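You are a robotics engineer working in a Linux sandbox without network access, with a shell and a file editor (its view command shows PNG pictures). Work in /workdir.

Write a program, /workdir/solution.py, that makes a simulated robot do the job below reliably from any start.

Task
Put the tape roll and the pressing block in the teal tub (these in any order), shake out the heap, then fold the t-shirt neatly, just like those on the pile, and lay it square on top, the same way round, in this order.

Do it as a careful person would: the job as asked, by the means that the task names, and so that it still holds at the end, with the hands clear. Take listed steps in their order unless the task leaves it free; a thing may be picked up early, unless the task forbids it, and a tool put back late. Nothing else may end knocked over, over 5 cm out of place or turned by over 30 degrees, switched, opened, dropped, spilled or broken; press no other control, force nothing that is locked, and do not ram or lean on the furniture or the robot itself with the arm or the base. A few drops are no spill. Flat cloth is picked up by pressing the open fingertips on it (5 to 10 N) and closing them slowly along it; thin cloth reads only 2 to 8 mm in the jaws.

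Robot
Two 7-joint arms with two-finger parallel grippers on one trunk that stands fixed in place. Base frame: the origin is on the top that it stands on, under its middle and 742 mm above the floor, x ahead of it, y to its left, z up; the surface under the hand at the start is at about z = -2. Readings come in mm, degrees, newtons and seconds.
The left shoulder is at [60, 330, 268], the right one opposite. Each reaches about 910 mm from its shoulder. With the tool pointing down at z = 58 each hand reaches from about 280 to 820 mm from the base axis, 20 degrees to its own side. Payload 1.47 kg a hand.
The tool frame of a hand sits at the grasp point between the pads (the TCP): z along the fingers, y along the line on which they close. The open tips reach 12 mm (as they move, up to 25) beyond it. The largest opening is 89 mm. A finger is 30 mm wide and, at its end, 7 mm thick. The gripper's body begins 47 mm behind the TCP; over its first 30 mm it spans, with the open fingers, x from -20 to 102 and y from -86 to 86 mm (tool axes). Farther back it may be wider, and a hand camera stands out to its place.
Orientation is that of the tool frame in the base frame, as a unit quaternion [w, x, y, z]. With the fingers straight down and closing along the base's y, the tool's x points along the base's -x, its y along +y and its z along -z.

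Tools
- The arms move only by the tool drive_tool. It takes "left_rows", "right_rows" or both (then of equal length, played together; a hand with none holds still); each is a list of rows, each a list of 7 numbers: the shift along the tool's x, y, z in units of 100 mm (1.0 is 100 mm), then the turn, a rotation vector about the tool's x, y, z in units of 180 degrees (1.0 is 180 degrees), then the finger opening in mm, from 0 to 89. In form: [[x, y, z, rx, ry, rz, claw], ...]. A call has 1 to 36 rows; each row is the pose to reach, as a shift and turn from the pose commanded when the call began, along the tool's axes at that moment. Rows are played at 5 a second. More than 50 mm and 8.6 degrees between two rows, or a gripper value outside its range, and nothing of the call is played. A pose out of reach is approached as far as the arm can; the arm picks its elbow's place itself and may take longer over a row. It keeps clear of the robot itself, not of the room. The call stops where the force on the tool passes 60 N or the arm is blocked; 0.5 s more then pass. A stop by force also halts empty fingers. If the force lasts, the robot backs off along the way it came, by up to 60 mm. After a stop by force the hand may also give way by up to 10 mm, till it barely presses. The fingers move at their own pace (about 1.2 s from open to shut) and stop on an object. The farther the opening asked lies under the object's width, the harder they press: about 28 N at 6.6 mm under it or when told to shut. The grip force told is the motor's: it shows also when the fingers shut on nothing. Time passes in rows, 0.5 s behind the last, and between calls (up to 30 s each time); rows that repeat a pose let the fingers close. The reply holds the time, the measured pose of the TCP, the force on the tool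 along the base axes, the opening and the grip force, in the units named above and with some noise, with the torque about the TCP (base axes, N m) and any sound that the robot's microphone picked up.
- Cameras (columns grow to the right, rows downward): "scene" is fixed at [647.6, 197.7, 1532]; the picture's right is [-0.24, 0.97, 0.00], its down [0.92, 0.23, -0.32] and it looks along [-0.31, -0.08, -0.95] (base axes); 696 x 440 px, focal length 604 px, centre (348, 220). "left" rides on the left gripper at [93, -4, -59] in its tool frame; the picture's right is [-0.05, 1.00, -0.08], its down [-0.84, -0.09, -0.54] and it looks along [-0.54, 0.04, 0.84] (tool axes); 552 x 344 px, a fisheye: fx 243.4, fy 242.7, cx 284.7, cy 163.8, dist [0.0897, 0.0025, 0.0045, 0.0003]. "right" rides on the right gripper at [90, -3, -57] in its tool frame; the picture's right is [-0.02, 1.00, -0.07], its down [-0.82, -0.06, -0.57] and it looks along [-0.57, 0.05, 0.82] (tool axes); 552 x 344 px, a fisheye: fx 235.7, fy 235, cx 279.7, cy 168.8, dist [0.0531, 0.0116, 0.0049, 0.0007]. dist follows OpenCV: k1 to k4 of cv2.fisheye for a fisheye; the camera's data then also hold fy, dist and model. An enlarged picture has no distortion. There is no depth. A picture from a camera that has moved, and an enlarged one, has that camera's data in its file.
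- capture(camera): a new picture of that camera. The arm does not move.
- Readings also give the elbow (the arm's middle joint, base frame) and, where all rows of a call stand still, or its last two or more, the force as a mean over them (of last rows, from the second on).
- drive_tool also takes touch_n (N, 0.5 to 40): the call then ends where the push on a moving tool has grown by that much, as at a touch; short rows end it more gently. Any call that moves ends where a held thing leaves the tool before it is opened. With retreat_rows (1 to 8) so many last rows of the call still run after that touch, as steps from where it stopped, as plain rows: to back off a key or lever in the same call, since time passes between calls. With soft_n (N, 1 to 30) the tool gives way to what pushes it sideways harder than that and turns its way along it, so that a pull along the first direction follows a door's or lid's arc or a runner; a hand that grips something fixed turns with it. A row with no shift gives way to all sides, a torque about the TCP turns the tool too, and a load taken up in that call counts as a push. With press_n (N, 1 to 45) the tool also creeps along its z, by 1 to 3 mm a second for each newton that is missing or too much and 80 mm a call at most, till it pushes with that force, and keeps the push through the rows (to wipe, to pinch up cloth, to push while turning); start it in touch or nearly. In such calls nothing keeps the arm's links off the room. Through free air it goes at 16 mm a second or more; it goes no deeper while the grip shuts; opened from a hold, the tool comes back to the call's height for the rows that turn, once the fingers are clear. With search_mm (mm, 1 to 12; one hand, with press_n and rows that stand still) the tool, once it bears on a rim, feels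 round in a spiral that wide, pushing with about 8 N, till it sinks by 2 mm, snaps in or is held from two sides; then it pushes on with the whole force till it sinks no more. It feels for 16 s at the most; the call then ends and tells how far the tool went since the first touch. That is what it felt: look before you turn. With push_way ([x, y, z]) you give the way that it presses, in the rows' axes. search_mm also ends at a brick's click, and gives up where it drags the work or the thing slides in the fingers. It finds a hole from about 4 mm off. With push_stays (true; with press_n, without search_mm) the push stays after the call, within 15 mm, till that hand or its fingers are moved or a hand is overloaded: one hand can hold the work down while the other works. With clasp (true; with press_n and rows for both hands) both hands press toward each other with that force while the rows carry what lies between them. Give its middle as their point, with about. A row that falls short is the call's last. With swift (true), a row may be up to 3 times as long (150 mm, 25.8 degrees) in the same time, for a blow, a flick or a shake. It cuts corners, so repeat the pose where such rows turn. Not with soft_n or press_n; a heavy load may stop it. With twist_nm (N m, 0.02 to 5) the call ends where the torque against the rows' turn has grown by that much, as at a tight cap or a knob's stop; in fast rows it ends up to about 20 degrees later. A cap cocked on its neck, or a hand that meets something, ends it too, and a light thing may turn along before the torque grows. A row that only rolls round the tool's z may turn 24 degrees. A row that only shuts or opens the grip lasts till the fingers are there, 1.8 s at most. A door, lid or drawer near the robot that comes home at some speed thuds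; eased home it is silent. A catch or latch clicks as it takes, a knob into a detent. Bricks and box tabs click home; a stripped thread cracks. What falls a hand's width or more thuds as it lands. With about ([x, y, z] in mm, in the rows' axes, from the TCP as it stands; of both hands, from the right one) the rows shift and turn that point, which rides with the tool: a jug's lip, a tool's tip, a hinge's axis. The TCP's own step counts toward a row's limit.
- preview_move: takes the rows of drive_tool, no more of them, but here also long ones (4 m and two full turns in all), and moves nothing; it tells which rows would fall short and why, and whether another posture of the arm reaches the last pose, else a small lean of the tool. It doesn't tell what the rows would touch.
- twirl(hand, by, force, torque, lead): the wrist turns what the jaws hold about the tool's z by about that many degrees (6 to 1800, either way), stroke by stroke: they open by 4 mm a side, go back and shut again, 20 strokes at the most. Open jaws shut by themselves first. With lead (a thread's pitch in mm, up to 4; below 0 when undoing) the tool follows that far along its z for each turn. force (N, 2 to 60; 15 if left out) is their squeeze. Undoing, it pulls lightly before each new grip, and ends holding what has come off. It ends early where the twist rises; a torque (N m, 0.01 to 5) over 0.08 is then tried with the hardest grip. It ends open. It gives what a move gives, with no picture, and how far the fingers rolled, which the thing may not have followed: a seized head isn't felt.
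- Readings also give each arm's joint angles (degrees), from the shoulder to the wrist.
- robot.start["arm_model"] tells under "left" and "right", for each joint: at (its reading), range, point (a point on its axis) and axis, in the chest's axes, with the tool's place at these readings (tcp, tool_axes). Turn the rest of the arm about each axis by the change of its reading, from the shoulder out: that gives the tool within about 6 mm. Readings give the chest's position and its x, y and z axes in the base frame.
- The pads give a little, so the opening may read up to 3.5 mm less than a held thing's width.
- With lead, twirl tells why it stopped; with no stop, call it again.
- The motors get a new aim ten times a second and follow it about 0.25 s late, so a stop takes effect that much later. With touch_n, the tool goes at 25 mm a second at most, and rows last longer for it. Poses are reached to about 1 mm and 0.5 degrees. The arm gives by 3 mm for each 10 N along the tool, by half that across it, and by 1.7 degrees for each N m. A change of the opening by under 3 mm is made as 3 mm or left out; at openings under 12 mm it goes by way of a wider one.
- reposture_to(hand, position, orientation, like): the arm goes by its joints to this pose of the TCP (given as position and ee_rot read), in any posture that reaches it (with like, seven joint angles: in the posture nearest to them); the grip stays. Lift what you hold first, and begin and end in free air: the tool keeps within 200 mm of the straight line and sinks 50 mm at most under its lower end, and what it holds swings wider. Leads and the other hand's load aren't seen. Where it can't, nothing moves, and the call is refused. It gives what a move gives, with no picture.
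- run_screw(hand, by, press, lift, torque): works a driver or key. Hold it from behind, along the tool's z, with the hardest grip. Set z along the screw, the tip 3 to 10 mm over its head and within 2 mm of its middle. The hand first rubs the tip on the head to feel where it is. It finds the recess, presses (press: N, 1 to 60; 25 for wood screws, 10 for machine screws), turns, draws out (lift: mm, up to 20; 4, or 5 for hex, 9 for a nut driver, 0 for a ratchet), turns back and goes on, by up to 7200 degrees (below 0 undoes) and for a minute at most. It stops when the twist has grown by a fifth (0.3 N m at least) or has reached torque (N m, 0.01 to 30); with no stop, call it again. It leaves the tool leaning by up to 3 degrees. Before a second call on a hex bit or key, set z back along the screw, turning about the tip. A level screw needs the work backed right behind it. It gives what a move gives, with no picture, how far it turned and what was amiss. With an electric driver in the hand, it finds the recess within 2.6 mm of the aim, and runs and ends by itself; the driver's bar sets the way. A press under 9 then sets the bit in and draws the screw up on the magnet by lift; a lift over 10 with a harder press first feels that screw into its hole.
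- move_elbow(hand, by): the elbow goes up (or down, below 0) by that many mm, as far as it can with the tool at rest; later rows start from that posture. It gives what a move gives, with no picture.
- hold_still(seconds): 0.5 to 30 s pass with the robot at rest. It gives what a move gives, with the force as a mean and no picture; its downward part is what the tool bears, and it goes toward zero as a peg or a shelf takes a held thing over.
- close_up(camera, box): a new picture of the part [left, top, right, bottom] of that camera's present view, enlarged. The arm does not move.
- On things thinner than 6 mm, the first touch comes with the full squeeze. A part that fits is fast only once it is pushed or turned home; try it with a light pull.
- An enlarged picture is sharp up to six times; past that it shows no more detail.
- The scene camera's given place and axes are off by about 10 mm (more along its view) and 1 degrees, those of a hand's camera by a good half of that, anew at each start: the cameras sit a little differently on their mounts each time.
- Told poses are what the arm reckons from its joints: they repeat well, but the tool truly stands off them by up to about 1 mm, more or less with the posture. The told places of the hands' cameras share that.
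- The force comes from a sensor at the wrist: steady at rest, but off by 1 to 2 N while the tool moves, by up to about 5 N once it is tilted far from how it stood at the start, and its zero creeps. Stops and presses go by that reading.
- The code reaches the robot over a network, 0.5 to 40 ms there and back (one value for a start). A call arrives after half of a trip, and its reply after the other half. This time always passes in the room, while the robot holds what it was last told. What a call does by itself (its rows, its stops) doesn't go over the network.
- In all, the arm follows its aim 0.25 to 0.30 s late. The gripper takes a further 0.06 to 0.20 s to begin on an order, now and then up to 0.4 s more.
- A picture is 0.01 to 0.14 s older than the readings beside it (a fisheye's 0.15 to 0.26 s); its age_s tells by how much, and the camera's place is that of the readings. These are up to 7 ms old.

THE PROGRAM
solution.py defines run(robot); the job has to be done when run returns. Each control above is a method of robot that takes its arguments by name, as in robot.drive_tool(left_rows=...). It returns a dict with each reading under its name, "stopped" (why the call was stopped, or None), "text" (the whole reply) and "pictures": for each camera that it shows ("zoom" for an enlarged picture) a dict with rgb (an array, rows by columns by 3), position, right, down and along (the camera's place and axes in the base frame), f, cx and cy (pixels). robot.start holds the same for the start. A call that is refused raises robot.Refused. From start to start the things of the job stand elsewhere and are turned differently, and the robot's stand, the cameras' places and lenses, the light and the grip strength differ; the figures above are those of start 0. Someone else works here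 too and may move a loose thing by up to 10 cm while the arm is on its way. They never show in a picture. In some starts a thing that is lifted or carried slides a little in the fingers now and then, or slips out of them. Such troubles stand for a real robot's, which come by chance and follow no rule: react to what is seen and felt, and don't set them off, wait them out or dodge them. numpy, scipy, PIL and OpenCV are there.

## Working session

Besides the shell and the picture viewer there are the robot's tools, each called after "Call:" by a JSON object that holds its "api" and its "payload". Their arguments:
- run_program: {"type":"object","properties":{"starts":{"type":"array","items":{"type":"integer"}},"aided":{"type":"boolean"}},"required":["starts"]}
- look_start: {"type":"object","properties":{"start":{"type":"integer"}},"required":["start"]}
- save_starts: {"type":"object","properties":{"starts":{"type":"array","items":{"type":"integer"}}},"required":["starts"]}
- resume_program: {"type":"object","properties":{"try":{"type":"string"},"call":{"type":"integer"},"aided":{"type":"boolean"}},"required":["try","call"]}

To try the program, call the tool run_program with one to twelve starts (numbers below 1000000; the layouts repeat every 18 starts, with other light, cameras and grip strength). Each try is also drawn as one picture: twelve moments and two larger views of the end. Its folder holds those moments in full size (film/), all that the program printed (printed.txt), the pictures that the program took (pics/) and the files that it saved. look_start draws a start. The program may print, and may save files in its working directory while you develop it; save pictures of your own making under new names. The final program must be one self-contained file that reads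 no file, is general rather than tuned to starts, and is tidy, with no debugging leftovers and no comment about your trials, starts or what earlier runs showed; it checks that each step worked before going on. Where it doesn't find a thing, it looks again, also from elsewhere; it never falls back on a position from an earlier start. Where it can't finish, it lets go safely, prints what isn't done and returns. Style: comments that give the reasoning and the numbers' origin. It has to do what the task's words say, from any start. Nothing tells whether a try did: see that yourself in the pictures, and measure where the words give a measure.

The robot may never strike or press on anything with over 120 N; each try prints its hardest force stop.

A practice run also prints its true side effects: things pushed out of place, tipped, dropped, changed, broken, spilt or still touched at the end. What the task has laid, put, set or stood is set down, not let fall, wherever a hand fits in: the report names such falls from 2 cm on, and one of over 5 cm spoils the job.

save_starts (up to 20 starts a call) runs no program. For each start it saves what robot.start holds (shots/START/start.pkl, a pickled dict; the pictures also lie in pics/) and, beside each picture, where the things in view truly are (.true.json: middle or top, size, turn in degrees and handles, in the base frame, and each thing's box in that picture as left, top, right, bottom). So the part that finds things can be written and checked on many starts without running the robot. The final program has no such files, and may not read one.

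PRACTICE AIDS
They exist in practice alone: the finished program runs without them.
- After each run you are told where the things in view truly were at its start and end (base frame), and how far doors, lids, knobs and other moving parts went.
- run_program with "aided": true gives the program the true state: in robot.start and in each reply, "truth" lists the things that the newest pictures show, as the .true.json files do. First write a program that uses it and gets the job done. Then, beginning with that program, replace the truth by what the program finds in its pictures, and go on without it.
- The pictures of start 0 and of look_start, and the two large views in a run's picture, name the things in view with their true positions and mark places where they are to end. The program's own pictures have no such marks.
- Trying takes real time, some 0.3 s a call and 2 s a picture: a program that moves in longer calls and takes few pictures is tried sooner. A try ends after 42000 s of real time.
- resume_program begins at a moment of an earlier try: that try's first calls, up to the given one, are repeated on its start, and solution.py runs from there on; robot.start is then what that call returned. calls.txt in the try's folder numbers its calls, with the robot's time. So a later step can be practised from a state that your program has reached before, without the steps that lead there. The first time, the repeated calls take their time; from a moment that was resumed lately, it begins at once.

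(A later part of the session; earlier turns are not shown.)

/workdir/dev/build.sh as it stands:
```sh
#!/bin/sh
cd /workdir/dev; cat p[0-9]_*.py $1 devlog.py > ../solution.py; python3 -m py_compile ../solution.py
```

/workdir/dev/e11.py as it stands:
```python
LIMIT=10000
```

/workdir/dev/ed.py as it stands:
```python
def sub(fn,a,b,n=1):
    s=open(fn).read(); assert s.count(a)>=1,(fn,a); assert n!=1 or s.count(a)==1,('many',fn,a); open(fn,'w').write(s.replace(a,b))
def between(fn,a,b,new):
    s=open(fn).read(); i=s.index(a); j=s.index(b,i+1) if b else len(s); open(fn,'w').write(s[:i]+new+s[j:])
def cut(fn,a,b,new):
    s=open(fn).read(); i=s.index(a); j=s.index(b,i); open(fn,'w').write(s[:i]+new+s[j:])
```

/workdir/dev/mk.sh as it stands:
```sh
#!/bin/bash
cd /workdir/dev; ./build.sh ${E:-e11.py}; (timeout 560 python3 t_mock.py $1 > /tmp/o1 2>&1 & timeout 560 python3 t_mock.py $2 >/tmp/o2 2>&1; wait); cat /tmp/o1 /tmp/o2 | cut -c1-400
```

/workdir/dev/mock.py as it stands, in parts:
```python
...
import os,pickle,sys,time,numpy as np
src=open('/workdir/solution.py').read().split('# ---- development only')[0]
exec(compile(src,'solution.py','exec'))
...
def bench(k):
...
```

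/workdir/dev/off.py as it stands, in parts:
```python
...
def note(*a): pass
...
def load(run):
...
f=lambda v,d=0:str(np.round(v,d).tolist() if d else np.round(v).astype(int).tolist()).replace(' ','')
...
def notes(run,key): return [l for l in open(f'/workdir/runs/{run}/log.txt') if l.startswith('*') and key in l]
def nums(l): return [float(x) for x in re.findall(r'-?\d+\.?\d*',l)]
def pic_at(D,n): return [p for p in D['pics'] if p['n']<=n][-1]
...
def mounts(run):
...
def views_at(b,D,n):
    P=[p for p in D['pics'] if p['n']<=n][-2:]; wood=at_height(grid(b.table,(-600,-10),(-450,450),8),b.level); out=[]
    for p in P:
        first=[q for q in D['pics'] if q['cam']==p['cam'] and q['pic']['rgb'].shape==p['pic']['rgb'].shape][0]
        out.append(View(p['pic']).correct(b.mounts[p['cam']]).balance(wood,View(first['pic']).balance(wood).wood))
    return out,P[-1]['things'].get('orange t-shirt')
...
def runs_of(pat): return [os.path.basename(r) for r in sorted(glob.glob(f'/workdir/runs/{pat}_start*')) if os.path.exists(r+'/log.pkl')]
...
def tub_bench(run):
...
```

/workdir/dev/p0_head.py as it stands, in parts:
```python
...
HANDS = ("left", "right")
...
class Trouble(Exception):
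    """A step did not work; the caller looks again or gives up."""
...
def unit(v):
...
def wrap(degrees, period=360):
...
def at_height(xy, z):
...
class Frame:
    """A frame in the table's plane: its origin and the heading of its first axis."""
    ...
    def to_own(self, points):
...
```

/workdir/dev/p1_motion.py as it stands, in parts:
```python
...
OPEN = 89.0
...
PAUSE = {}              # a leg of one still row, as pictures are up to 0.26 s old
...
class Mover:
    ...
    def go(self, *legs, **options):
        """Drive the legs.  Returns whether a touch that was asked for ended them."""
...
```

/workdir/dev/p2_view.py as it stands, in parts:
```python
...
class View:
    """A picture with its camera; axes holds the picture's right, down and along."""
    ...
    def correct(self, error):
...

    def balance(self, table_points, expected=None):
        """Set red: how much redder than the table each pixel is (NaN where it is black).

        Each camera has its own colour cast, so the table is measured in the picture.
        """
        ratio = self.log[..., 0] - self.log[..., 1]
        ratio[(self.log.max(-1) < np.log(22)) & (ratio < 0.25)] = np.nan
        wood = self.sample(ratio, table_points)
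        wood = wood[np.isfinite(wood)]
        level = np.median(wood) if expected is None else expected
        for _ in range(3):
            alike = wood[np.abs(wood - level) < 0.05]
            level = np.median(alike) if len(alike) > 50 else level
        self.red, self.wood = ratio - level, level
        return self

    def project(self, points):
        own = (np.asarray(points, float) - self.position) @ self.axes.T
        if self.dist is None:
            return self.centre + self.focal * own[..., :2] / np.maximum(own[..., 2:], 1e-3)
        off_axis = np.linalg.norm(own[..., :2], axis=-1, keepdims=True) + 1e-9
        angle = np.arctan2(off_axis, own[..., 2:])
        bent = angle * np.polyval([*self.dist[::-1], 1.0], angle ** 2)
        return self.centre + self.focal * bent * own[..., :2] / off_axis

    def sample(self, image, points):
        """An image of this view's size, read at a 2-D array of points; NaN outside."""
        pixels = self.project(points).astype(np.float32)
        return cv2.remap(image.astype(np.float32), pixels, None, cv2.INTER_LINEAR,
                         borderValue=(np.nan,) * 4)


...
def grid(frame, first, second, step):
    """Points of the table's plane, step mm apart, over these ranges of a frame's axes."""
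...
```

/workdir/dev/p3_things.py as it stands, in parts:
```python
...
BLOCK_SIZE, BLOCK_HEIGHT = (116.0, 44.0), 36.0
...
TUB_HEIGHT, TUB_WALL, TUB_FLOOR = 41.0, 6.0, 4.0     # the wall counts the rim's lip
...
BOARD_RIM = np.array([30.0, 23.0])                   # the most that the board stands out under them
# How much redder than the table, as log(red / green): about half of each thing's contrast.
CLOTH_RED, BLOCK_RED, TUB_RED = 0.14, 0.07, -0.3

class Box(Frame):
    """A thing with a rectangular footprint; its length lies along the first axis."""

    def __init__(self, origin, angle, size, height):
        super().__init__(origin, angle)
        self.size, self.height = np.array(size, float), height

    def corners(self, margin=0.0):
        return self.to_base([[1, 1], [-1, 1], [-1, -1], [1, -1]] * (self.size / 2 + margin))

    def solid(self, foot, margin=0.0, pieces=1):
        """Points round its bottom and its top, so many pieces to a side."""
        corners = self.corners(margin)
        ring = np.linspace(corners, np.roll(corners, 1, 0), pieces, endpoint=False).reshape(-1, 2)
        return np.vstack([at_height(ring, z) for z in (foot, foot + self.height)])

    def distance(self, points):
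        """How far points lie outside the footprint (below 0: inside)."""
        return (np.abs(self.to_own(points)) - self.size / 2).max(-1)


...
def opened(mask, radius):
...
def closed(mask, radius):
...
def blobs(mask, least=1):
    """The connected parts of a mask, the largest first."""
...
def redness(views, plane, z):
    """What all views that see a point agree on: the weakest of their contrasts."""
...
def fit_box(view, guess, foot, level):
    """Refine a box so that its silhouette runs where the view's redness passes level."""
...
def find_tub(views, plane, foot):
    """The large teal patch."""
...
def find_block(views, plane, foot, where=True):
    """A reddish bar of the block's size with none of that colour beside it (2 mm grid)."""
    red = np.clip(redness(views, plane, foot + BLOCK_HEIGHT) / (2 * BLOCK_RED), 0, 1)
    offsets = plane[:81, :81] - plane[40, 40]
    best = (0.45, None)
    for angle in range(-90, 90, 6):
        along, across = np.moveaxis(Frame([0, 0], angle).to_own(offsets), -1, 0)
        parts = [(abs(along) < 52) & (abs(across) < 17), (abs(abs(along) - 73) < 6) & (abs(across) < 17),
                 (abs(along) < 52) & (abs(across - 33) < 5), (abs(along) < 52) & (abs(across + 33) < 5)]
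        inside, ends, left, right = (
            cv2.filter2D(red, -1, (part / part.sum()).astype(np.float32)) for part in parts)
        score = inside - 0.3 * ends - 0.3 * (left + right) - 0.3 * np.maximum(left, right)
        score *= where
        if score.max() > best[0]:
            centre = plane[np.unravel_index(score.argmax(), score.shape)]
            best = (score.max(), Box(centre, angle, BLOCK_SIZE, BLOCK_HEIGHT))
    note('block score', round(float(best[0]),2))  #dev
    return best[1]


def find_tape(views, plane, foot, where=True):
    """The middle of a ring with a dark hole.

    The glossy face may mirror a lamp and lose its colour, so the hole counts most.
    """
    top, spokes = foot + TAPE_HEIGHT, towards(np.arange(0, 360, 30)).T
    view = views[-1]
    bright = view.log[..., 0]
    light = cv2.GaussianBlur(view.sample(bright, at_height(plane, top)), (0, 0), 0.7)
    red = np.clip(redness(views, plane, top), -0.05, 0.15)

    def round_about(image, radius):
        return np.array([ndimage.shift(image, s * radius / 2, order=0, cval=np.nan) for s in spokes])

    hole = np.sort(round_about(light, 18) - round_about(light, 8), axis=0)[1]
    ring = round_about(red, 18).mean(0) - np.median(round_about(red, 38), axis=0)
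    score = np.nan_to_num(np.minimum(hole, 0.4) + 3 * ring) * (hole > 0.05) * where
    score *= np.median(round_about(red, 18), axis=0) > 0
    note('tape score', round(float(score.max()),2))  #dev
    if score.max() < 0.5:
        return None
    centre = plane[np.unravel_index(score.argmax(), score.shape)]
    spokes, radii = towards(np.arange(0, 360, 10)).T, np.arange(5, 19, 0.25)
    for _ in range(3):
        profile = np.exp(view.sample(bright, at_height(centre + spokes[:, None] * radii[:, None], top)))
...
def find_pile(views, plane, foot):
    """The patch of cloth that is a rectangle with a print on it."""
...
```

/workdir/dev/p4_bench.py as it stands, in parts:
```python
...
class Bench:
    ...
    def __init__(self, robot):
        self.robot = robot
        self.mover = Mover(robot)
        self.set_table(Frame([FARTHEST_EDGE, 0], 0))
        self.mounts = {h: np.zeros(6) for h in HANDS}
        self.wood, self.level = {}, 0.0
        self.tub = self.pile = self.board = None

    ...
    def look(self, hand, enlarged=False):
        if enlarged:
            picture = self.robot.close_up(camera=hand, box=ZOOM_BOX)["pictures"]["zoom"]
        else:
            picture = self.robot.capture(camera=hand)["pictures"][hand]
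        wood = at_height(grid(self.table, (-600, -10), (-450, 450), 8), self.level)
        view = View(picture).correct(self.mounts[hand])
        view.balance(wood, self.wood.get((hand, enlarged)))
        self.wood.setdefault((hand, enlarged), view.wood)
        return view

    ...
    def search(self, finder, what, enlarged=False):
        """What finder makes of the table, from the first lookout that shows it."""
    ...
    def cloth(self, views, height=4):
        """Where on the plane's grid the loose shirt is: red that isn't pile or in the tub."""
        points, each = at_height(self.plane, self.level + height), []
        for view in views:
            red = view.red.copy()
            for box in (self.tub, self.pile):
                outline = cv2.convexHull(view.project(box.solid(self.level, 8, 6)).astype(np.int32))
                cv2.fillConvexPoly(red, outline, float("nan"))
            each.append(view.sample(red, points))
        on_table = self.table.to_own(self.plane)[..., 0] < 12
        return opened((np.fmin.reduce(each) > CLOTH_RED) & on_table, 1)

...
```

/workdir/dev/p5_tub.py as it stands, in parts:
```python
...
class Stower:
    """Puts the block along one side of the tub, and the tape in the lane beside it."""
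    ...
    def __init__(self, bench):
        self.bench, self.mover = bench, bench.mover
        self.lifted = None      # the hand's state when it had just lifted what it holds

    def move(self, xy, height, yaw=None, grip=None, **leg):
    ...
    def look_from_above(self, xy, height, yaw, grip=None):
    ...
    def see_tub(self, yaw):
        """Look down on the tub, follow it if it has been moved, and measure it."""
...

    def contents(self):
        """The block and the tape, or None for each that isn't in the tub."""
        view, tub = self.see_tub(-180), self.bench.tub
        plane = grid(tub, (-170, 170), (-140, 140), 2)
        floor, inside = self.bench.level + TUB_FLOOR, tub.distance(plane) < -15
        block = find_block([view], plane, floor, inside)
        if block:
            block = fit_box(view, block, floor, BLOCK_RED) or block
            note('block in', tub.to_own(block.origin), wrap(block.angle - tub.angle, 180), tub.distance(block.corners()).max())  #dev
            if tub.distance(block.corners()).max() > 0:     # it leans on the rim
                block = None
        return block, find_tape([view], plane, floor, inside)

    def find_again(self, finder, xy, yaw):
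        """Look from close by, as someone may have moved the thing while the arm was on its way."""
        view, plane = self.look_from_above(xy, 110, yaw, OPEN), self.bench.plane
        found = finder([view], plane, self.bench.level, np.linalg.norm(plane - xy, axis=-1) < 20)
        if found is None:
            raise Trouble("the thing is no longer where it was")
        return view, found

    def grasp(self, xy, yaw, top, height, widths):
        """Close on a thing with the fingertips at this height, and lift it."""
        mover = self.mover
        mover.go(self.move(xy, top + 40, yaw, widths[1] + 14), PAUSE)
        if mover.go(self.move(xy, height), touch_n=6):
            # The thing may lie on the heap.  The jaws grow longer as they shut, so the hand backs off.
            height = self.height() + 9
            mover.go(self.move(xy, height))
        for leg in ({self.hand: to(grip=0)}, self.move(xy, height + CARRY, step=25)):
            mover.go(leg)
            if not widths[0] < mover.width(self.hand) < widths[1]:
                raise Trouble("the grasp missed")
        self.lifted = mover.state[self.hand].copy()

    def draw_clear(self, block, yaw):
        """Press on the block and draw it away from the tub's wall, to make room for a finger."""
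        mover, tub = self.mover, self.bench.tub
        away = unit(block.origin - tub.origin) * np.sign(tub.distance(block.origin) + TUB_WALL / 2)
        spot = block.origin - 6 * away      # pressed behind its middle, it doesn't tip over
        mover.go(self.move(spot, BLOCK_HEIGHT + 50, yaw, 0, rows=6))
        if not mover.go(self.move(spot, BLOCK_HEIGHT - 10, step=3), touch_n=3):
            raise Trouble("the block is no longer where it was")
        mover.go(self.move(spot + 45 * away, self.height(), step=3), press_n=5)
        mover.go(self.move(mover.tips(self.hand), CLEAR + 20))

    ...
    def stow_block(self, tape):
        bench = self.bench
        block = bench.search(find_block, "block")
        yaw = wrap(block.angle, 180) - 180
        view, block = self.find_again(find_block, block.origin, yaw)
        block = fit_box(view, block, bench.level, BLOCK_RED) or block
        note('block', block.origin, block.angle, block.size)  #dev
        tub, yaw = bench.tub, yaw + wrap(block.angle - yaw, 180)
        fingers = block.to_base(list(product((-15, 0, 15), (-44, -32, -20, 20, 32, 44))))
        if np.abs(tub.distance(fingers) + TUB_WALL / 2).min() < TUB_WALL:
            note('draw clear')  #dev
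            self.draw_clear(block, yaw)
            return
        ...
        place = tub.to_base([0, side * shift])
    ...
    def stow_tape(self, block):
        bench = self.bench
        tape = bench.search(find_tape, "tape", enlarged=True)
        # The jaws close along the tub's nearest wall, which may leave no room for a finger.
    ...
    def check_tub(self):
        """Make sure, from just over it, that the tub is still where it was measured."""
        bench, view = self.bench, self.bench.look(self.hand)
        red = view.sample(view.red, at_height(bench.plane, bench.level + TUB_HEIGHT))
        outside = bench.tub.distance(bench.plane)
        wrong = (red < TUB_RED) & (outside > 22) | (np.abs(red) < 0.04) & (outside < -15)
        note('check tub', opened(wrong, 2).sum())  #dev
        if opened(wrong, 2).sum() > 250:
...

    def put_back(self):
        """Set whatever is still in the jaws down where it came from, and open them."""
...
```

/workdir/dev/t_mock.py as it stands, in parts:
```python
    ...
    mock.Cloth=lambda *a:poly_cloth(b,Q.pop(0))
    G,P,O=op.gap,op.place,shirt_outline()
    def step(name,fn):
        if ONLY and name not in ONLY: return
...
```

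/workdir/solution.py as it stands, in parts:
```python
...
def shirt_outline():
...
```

```bash
cd /workdir/dev && python3 - <<'E'
from ed import *
F='p2_view.py'
cut(F,"    def balance(self","    def project",'''    def balance(self, table_points, wood=None, contrast=None):
        """Set red, which runs from 0 on the table to 1 on the shirts (NaN where it is black).

        Each camera has its own colour cast and saturation.  Its first picture
        tells them: an eighth of the table is covered with shirts then.
        """
        ratio = self.log[..., 0] - self.log[..., 1]
        ratio[(self.log.max(-1) < np.log(22)) & (ratio < 0.25)] = np.nan
        table = self.sample(ratio, table_points)
        table = table[np.isfinite(table)]
        self.wood = np.median(table) if wood is None else wood
        for _ in range(3):
            alike = table[np.abs(table - self.wood) < 0.05]
            self.wood = np.median(alike) if len(alike) > 50 else self.wood
        self.contrast = contrast or np.percentile(table, 94) - self.wood
        self.red = (ratio - self.wood) / self.contrast
        return self

''')
sub(F,'''    def sample(self, image, points):''','''    def silhouette(self, points):
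        """The pixels that a convex body with these points covers."""
        outline = cv2.convexHull(self.project(points).astype(np.int32))
        return cv2.fillConvexPoly(np.zeros(self.rgb.shape[:2], np.uint8), outline, 1) > 0

    def sample(self, image, points):''')
F='p3_things.py'
cut(F,"# How much redder than the table","\n\nclass Box",'''# Thresholds on a view's red, at about half of each thing's contrast to the table.
CLOTH_RED, BLOCK_RED, TUB_RED = 0.4, 0.19, -0.82
''')
cut(F,"    red = np.clip(redness(views, plane, foot + BLOCK_HEIGHT) / (2","    offsets = plane",'''    red = redness(views, plane, foot + BLOCK_HEIGHT)
    reddish = np.clip(red / (2 * BLOCK_RED), 0, 1)
    wooden = reddish - np.clip(3 * (red - 0.75), 0, 0.5)        # the block is paler than the shirts
''')
sub(F,'''        inside, ends, left, right = (
            cv2.filter2D(red, -1, (part / part.sum()).astype(np.float32)) for part in parts)''','''        inside, ends, left, right = (cv2.filter2D(image, -1, (part / part.sum()).astype(np.float32))
                                     for image, part in zip((wooden, reddish, reddish, reddish), parts))''')
sub(F,"np.clip(redness(views, plane, top), -0.05, 0.15)","np.clip(redness(views, plane, top), -0.15, 0.45)")
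sub(F,"+ 3 * ring)","+ ring)")
F='p4_bench.py'
sub(F,"self.wood, self.level = {}, 0.0","self.wood, self.contrast, self.level = {}, {}, 0.0")
sub(F,'''        view.balance(wood, self.wood.get((hand, enlarged)))
''','''        view.balance(wood, self.wood.get((hand, enlarged)), self.contrast.get(hand))
        self.contrast.setdefault(hand, view.contrast)
''')
cut(F,"        points, each = at_height(self.plane, self.level + height), []","        on_table =",'''        points, each = at_height(self.plane, self.level + height), []
        for view in views:
            tub, pile = (view.silhouette(box.solid(self.level, 8, 6)) for box in (self.tub, self.pile))
            each.append(view.sample(np.where(tub | pile, np.nan, view.red), points))
''')
F='p5_tub.py'
cut(F,"    def contents(self)","    def grasp(self",'''    def contents(self):
        """The block and the tape, or None for each that isn't in the tub."""
        view, tub = self.see_tub(-180), self.bench.tub
        plane = grid(tub, (-170, 170), (-140, 140), 2)
        floor, inside, rest = self.bench.level + TUB_FLOOR, tub.distance(plane) < -12, view.red > 0
        block = find_block([view], plane, floor, inside)
        if block:
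            block = fit_box(view, block, floor, BLOCK_RED) or block
            note('block in', tub.to_own(block.origin), wrap(block.angle - tub.angle, 180), tub.distance(block.corners()).max())  #dev
            rest &= ~view.silhouette(block.solid(floor, 4, 4))
            if tub.distance(block.corners()).max() > 0:     # it leans on the rim
                block = None
        # What else is reddish within the rim is the tape, whichever way up it is.
        tape = blobs(opened(view.sample(rest, at_height(plane, floor + 30)) > 0.5, 1) & inside, 110)
        note('rest', [int(t.sum()) for t in blobs(opened(view.sample(rest, at_height(plane, floor + 30)) > 0.5, 1) & inside)][:2])  #dev
        return block, plane[tape[0]].mean(0) if tape else None

    def find(self, finder, what, enlarged=False):
        """A thing anywhere but on the pile."""
        elsewhere = self.bench.pile.distance(self.bench.plane) > 20
        return self.bench.search(lambda *seen: finder(*seen, elsewhere), what, enlarged)

    def find_again(self, finder, xy, yaw):
        """Look from close by, as someone may have moved the thing while the arm was on its way."""
        view, plane = self.look_from_above(xy, 110, yaw, OPEN), self.bench.plane
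        found = finder([view], plane, self.bench.level, np.linalg.norm(plane - xy, axis=-1) < 20)
        if found is None:
            raise Trouble("the thing is no longer where it was")
        return view, found

''')
sub(F,'bench.search(find_block, "block")','self.find(find_block, "block")')
sub(F,'bench.search(find_tape, "tape", enlarged=True)','self.find(find_tape, "tape", enlarged=True)')
sub(F,"widths[1] + 14), PAUSE)","widths[1] + 8), PAUSE)")
sub(F,"(-44, -32, -20, 20, 32, 44)","(-40, -30, -20, 20, 30, 40)")
cut(F,"        away = unit(block.origin - tub.origin)","        mover.go(self.move(spot, BLOCK_HEIGHT + 50",'''        shift = tub.origin - block.origin
        if tub.distance(block.origin) > -TUB_WALL / 2:
            shift = -40 * unit(shift)
        spot = block.origin - 6 * unit(shift)       # pressed behind its middle, it doesn't tip over
''')
sub(F,"spot + 45 * away","spot + shift")
cut(F,"        red = view.sample(view.red, at_height(bench.plane","        note('check tub'",'''        rim = at_height(bench.plane, bench.level + TUB_HEIGHT)
        red, covered = (view.sample(image, rim)
                        for image in (view.red, view.silhouette(bench.tub.solid(bench.level, 8, 8))))
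        wrong = (red < TUB_RED) & (covered == 0) | (np.abs(red) < 0.11) & (bench.tub.distance(rim) < -15)
''')
sub('off.py',"out.append(View(p['pic']).correct(b.mounts[p['cam']]).balance(wood,View(first['pic']).balance(wood).wood))","wide=[q for q in D['pics'] if q['cam']==p['cam']][0]; w0=at_height(grid(Frame([620,0],0),(-600,-10),(-450,450),8),0)\n        out.append(View(p['pic']).correct(b.mounts[p['cam']]).balance(wood,View(first['pic']).balance(wood).wood,View(wide['pic']).balance(w0).contrast))")
E
cat > t_first.py <<'E'
import off
from off import *
S=pickle.load(open('/tmp/first.pkl','rb')); N=[]; off.note=lambda *a:N.append(a)
for s,d in S.items():
    b=tub_bench(d['run']); D=dict(pics=[dict(n=i,cam=HANDS[i%2],things={},pic={**p,'rgb':cv2.imdecode(p['rgb'],1)}) for i,p in enumerate(d['pics'])]); T=d['T']
    V,_=views_at(b,D,1); Z,_=views_at(b,D,3); P=b.plane
    pile=find_pile(V,P,b.level); tub=find_tub(V,P,b.level); w=pile.distance(P)>20; o=[]
    for fn,vs,name in ((find_block,V,'pressing block'),(find_tape,Z,'tape roll')):
        near=np.linalg.norm(P-T[name]['centre'][:2],axis=-1)
        fn(vs,P,b.level,near<12); o.append(N[-1][1]); fn(vs,P,b.level,w&(near>65)); o.append(N[-1][1])
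    print(s,f([100*v.contrast for v in V])[1:-1],f(np.array(o)*100),'' if tub else 'NOTUB',end='| ')
E
python3 t_first.py
```

```text
66 34,31 [96,45,84,45] | 65 32,36 [94,45,87,40] | 64 33,30 [90,45,88,41] | 63 40,42 [93,45,50,39] | 62 30,29 [59,45,85,56] | 61 44,38 [94,45,67,41] | 60 26,25 [88,45,85,38] | 59 39,40 [95,45,87,50] | 58 33,35 [98,45,85,50] | 57 36,31 [96,45,88,46] | 56 34,35 [94,45,86,50] | 40 40,36 [98,45,79,42] | 50 42,39 [96,45,87,41] | 49 37,34 [83,49,84,56] | 48 35,32 [96,45,86,48] | 46 44,35 [90,45,75,33] | 45 30,29 [93,45,67,40] | 44 37,38 [83,55,86,62] | 42 40,43 [94,45,86,34] | 41 26,27 [92,45,89,61] | 38 39,38 [93,45,86,47] | 37 28,29 [89,45,78,46] | 36 33,29 [81,45,89,41] | 35 35,34 [90,45,87,55] | 34 36,30 [91,45,79,37] | 33 38,33 [89,45,79,34] | 32 35,32 [97,45,77,34] | 30 34,34 [96,45,83,43] | 29 40,38 [95,45,86,42] | 28 35,35 [88,45,79,42] | 25 45,37 [91,45,67,39] | 23 37,33 [95,45,85,54] | 21 34,32 [92,45,89,47] | 19 31,31 [76,45,87,42] | 31 33,36 [91,52,81,58] | 27 33,27 [93,45,49,37] | 26 37,35 [84,52,86,60] | 24 42,36 [90,45,87,36] | 22 44,45 [96,45,78,47] | 20 32,33 [93,45,87,45] | 18 38,37 [83,45,87,39] | 
```

```bash
cd /workdir/dev && cat > t_cont.py <<'E'
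import off
from off import *
N=[]; off.note=lambda *a:N.append(a); R={True:[],False:[]}; C=[]
for run in runs_of(sys.argv[1]):
    if not notes(run,' tub ['): continue
    D=load(run); b=tub_bench(run); st=Stower.__new__(Stower); st.bench=b
    for l in notes(run,' tub '):
        n=nums(l); 
        if 'check' in l:
            V,_=views_at(b,D,n[0]); b.look=lambda h:V[1]
            try: st.check_tub()
            except Trouble: print(run,'moved',n)
            C.append(int(N[-1][1])); continue
        if len(n)!=6: continue
        V,_=views_at(b,D,n[0]); b.tub=Box(n[1:3],n[3],n[4:6],41); st.see_tub=lambda y:V[1]; T=pic_at(D,n[0])['things']
        bl,tp=st.contents(); tin=b.tub.distance(np.array(T['tape roll']['centre']))<0; bin_=b.tub.distance(np.array(T['pressing block']['centre']))<-5
        R[bool(tin)].append((N[-1][1]+[0])[0])
        if (tp is not None)!=tin or (bl is not None)!=bin_: print(run,n[0],'block',bl is not None,bin_,'tape',N[-1][1],tin)
print(sorted(R[True])[:12],len(R[True]),sorted(R[False])[-12:],len(R[False]),sorted(C)[-12:])
E
(python3 t_cont.py '01[78]' | tail -15 > /tmp/o1 & python3 t_cont.py '01[34]' | tail -8 > /tmp/o2; wait; cat /tmp/o1 /tmp/o2)
```

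```text
018_start58 moved [247.0, 380.0]
018_start58 moved [273.0, 457.0]
018_start58 moved [299.0, 410.0]
018_start58 moved [325.0, 376.0]
018_start60 50.0 block False False tape [321] False
018_start60 72.0 block False False tape [308] False
018_start60 94.0 block False False tape [332] False
018_start60 116.0 block False False tape [324] False
018_start60 138.0 block False False tape [312] False
018_start60 149.0 block False False tape [327] False
018_start60 160.0 block False False tape [315] False
018_start60 182.0 block False False tape [316] False
018_start60 195.0 block False False tape [334] False
018_start60 208.0 block False False tape [326] False
[319, 320, 320, 320, 322, 323, 324, 327, 328, 373, 401, 409] 26 [0, 0, 308, 312, 315, 316, 321, 324, 326, 327, 332, 334] 120 [214, 306, 387, 396, 401, 406, 422, 425, 430, 436, 452, 471]
[371, 401, 402, 418, 418, 422, 426, 429, 439, 442, 450, 451] 24 [0, 0, 0, 0, 0, 0, 0, 0, 0, 0, 0, 0] 56 [49, 62, 67, 69, 74, 86, 93, 112, 124, 131, 149, 223]
```

```bash
cd /workdir/dev && python3 - <<'E'
from ed import *
F='p3_things.py'
cut(F,"    reddish = np.clip(red / (2","    offsets = plane",'''    wooden = np.interp(red, [0, 1.7 * BLOCK_RED, 0.76, 0.95], [0, 1, 1, 0])     # paler than the shirts
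''')
cut(F,"        inside, ends, left, right = (cv2","        score = inside",'''        inside, ends, left, right = (
            cv2.filter2D(wooden, -1, part / part.sum()) for part in parts)
''')
F='p5_tub.py'
cut(F,"        rim = at_height(bench.plane","    def put_back",'''        rim = at_height(bench.plane, bench.level + TUB_HEIGHT)
        teal = opened(view.sample(view.red, rim) < TUB_RED, 2)
        expected = view.sample(view.silhouette(bench.tub.solid(bench.level, 8, 8)), rim) > 0
        note('check tub', (teal & ~expected).sum(), (teal & expected).sum())  #dev
        if (teal & ~expected).sum() > 250 or (teal & expected).sum() < 250:
            raise Trouble("the tub has been moved")

''')
cut(F,"    def find(self, finder","    def find_again",'''    def find(self, finder, what, enlarged=False):
        """A thing off the pile.  A likeness counts less on the heap, and where it has misled before."""
        def weighed(views, plane, foot):
            heap = opened(closed(redness(views, plane, foot + 20) > CLOTH_RED, 2), 18)
            doubts = sum((np.linalg.norm(plane - xy, axis=-1) < 20 for xy in self.tried[-3:]), 2 * heap)
            return finder(views, plane, foot, 0.85 ** doubts * (self.bench.pile.distance(plane) > 20))

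        return self.bench.search(weighed, what, enlarged)

''')
sub(F,'''        view, plane = self.look_from_above(xy, 110''','''        self.tried.append(xy)
        view, plane = self.look_from_above(xy, 110''')
sub(F,'''        self.lifted = None      # the hand''','''        self.tried = []         # the places at which the hand has looked for a thing
        self.lifted = None      # the hand''')
sub(F,"        self.lifted = mover.state[self.hand].copy()\n","        self.lifted, self.tried = mover.state[self.hand].copy(), []\n")
sub('t_cont.py',"C.append(int(N[-1][1]))","C.append(N[-1][1:3])")
sub('t_cont.py',"sorted(C)[-12:]","np.sort(C,0)[-5:,0],np.sort(C,0)[:5,1],np.sort(B)[:5]")
sub('t_cont.py',"        R[bool(tin)]","        if bin_: B.append([a[1] for a in N if a[0]=='block score'][-1])\n        R[bool(tin)]")
sub('t_cont.py',"C=[]","C=[]; B=[]")
E
python3 t_first.py | sed -E 's/ [0-9]+,[0-9]+ \[([0-9]+),([0-9]+),[0-9,]+\]/ \1,\2/g'; (python3 t_cont.py '01[78]' | tail -1 > /tmp/o1 & python3 t_cont.py '01[34]' | tail -8 > /tmp/o2; wait; cat /tmp/o1 /tmp/o2)
```

```text
66 96,45 | 65 93,54 | 64 91,45 | 63 93,45 | 62 66,47 | 61 93,45 | 60 92,50 | 59 94,49 | 58 98,49 | 57 96,59 | 56 93,49 | 40 98,51 | 50 98,45 | 49 92,54 | 48 96,45 | 46 89,45 | 45 92,45 | 44 80,56 | 42 94,45 | 41 92,62 | 38 92,50 | 37 91,45 | 36 81,52 | 35 89,52 | 34 91,50 | 33 87,45 | 32 97,45 | 30 95,46 | 29 94,51 | 28 88,45 | 25 94,45 | 23 95,46 | 21 91,55 | 19 72,49 | 31 89,55 | 27 92,45 | 26 82,53 | 24 91,45 | 22 97,49 | 20 91,45 | 18 84,45 | [319, 320, 320, 320, 322, 323, 324, 327, 328, 373, 401, 409] 26 [0, 0, 308, 312, 315, 316, 321, 324, 326, 327, 332, 334] 120 [  0   0   0  24 306] [2239 2524 2562 2581 2600] [0.89 0.89 0.9  0.9  0.9 ]
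[371, 401, 402, 418, 418, 422, 426, 429, 439, 442, 450, 451] 24 [0, 0, 0, 0, 0, 0, 0, 0, 0, 0, 0, 0] 56 [0 0 0 0 0] [2341 2362 2393 2539 2576] [0.89 0.93 0.93 0.93 0.95]
```

```bash
cd /workdir/dev && python3 - <<'E'
from ed import *
sub('t_mock.py',"    G,P,O=op.gap,op.place,shirt_outline()\n","    G,P,O=op.gap,op.place,shirt_outline(); dp=np.array(eval(os.environ.get('DP','0,0,0')),float); P=Frame(P.origin+dp[:2],P.angle+dp[2])\n")
sub('mock.py',"open('/workdir/solution.py')","open(os.environ.get('SRC','/workdir/solution.py'))")
E
./build.sh e11.py; cp ../solution.py /tmp/src.py
cat > pert.sh <<'E'
#!/bin/bash
cd /workdir/dev
for dp in "$@"; do echo "## $dp"; (DP=$dp SRC=/tmp/src.py python3 t_mock.py ${A:-0 1 2 3 4 5 6 7 8} > /tmp/p1 2>&1 & DP=$dp SRC=/tmp/src.py python3 t_mock.py ${B:-9 10 11 12 13 14 15 16 17} > /tmp/p2 2>&1; wait); cat /tmp/p1 /tmp/p2 | awk '/TROUBLE|PUT/{t=t" "substr($0,11,60)";";next} t{print $1,t;t=""}'; done
E
chmod +x pert.sh; (ONLY="over sides" ./pert.sh -10,0,0 -10,12,-4 -10,-12,4 > /tmp/pert.txt 2>&1 &) ; ./build.sh e12.py
```

```text
(no output)
```

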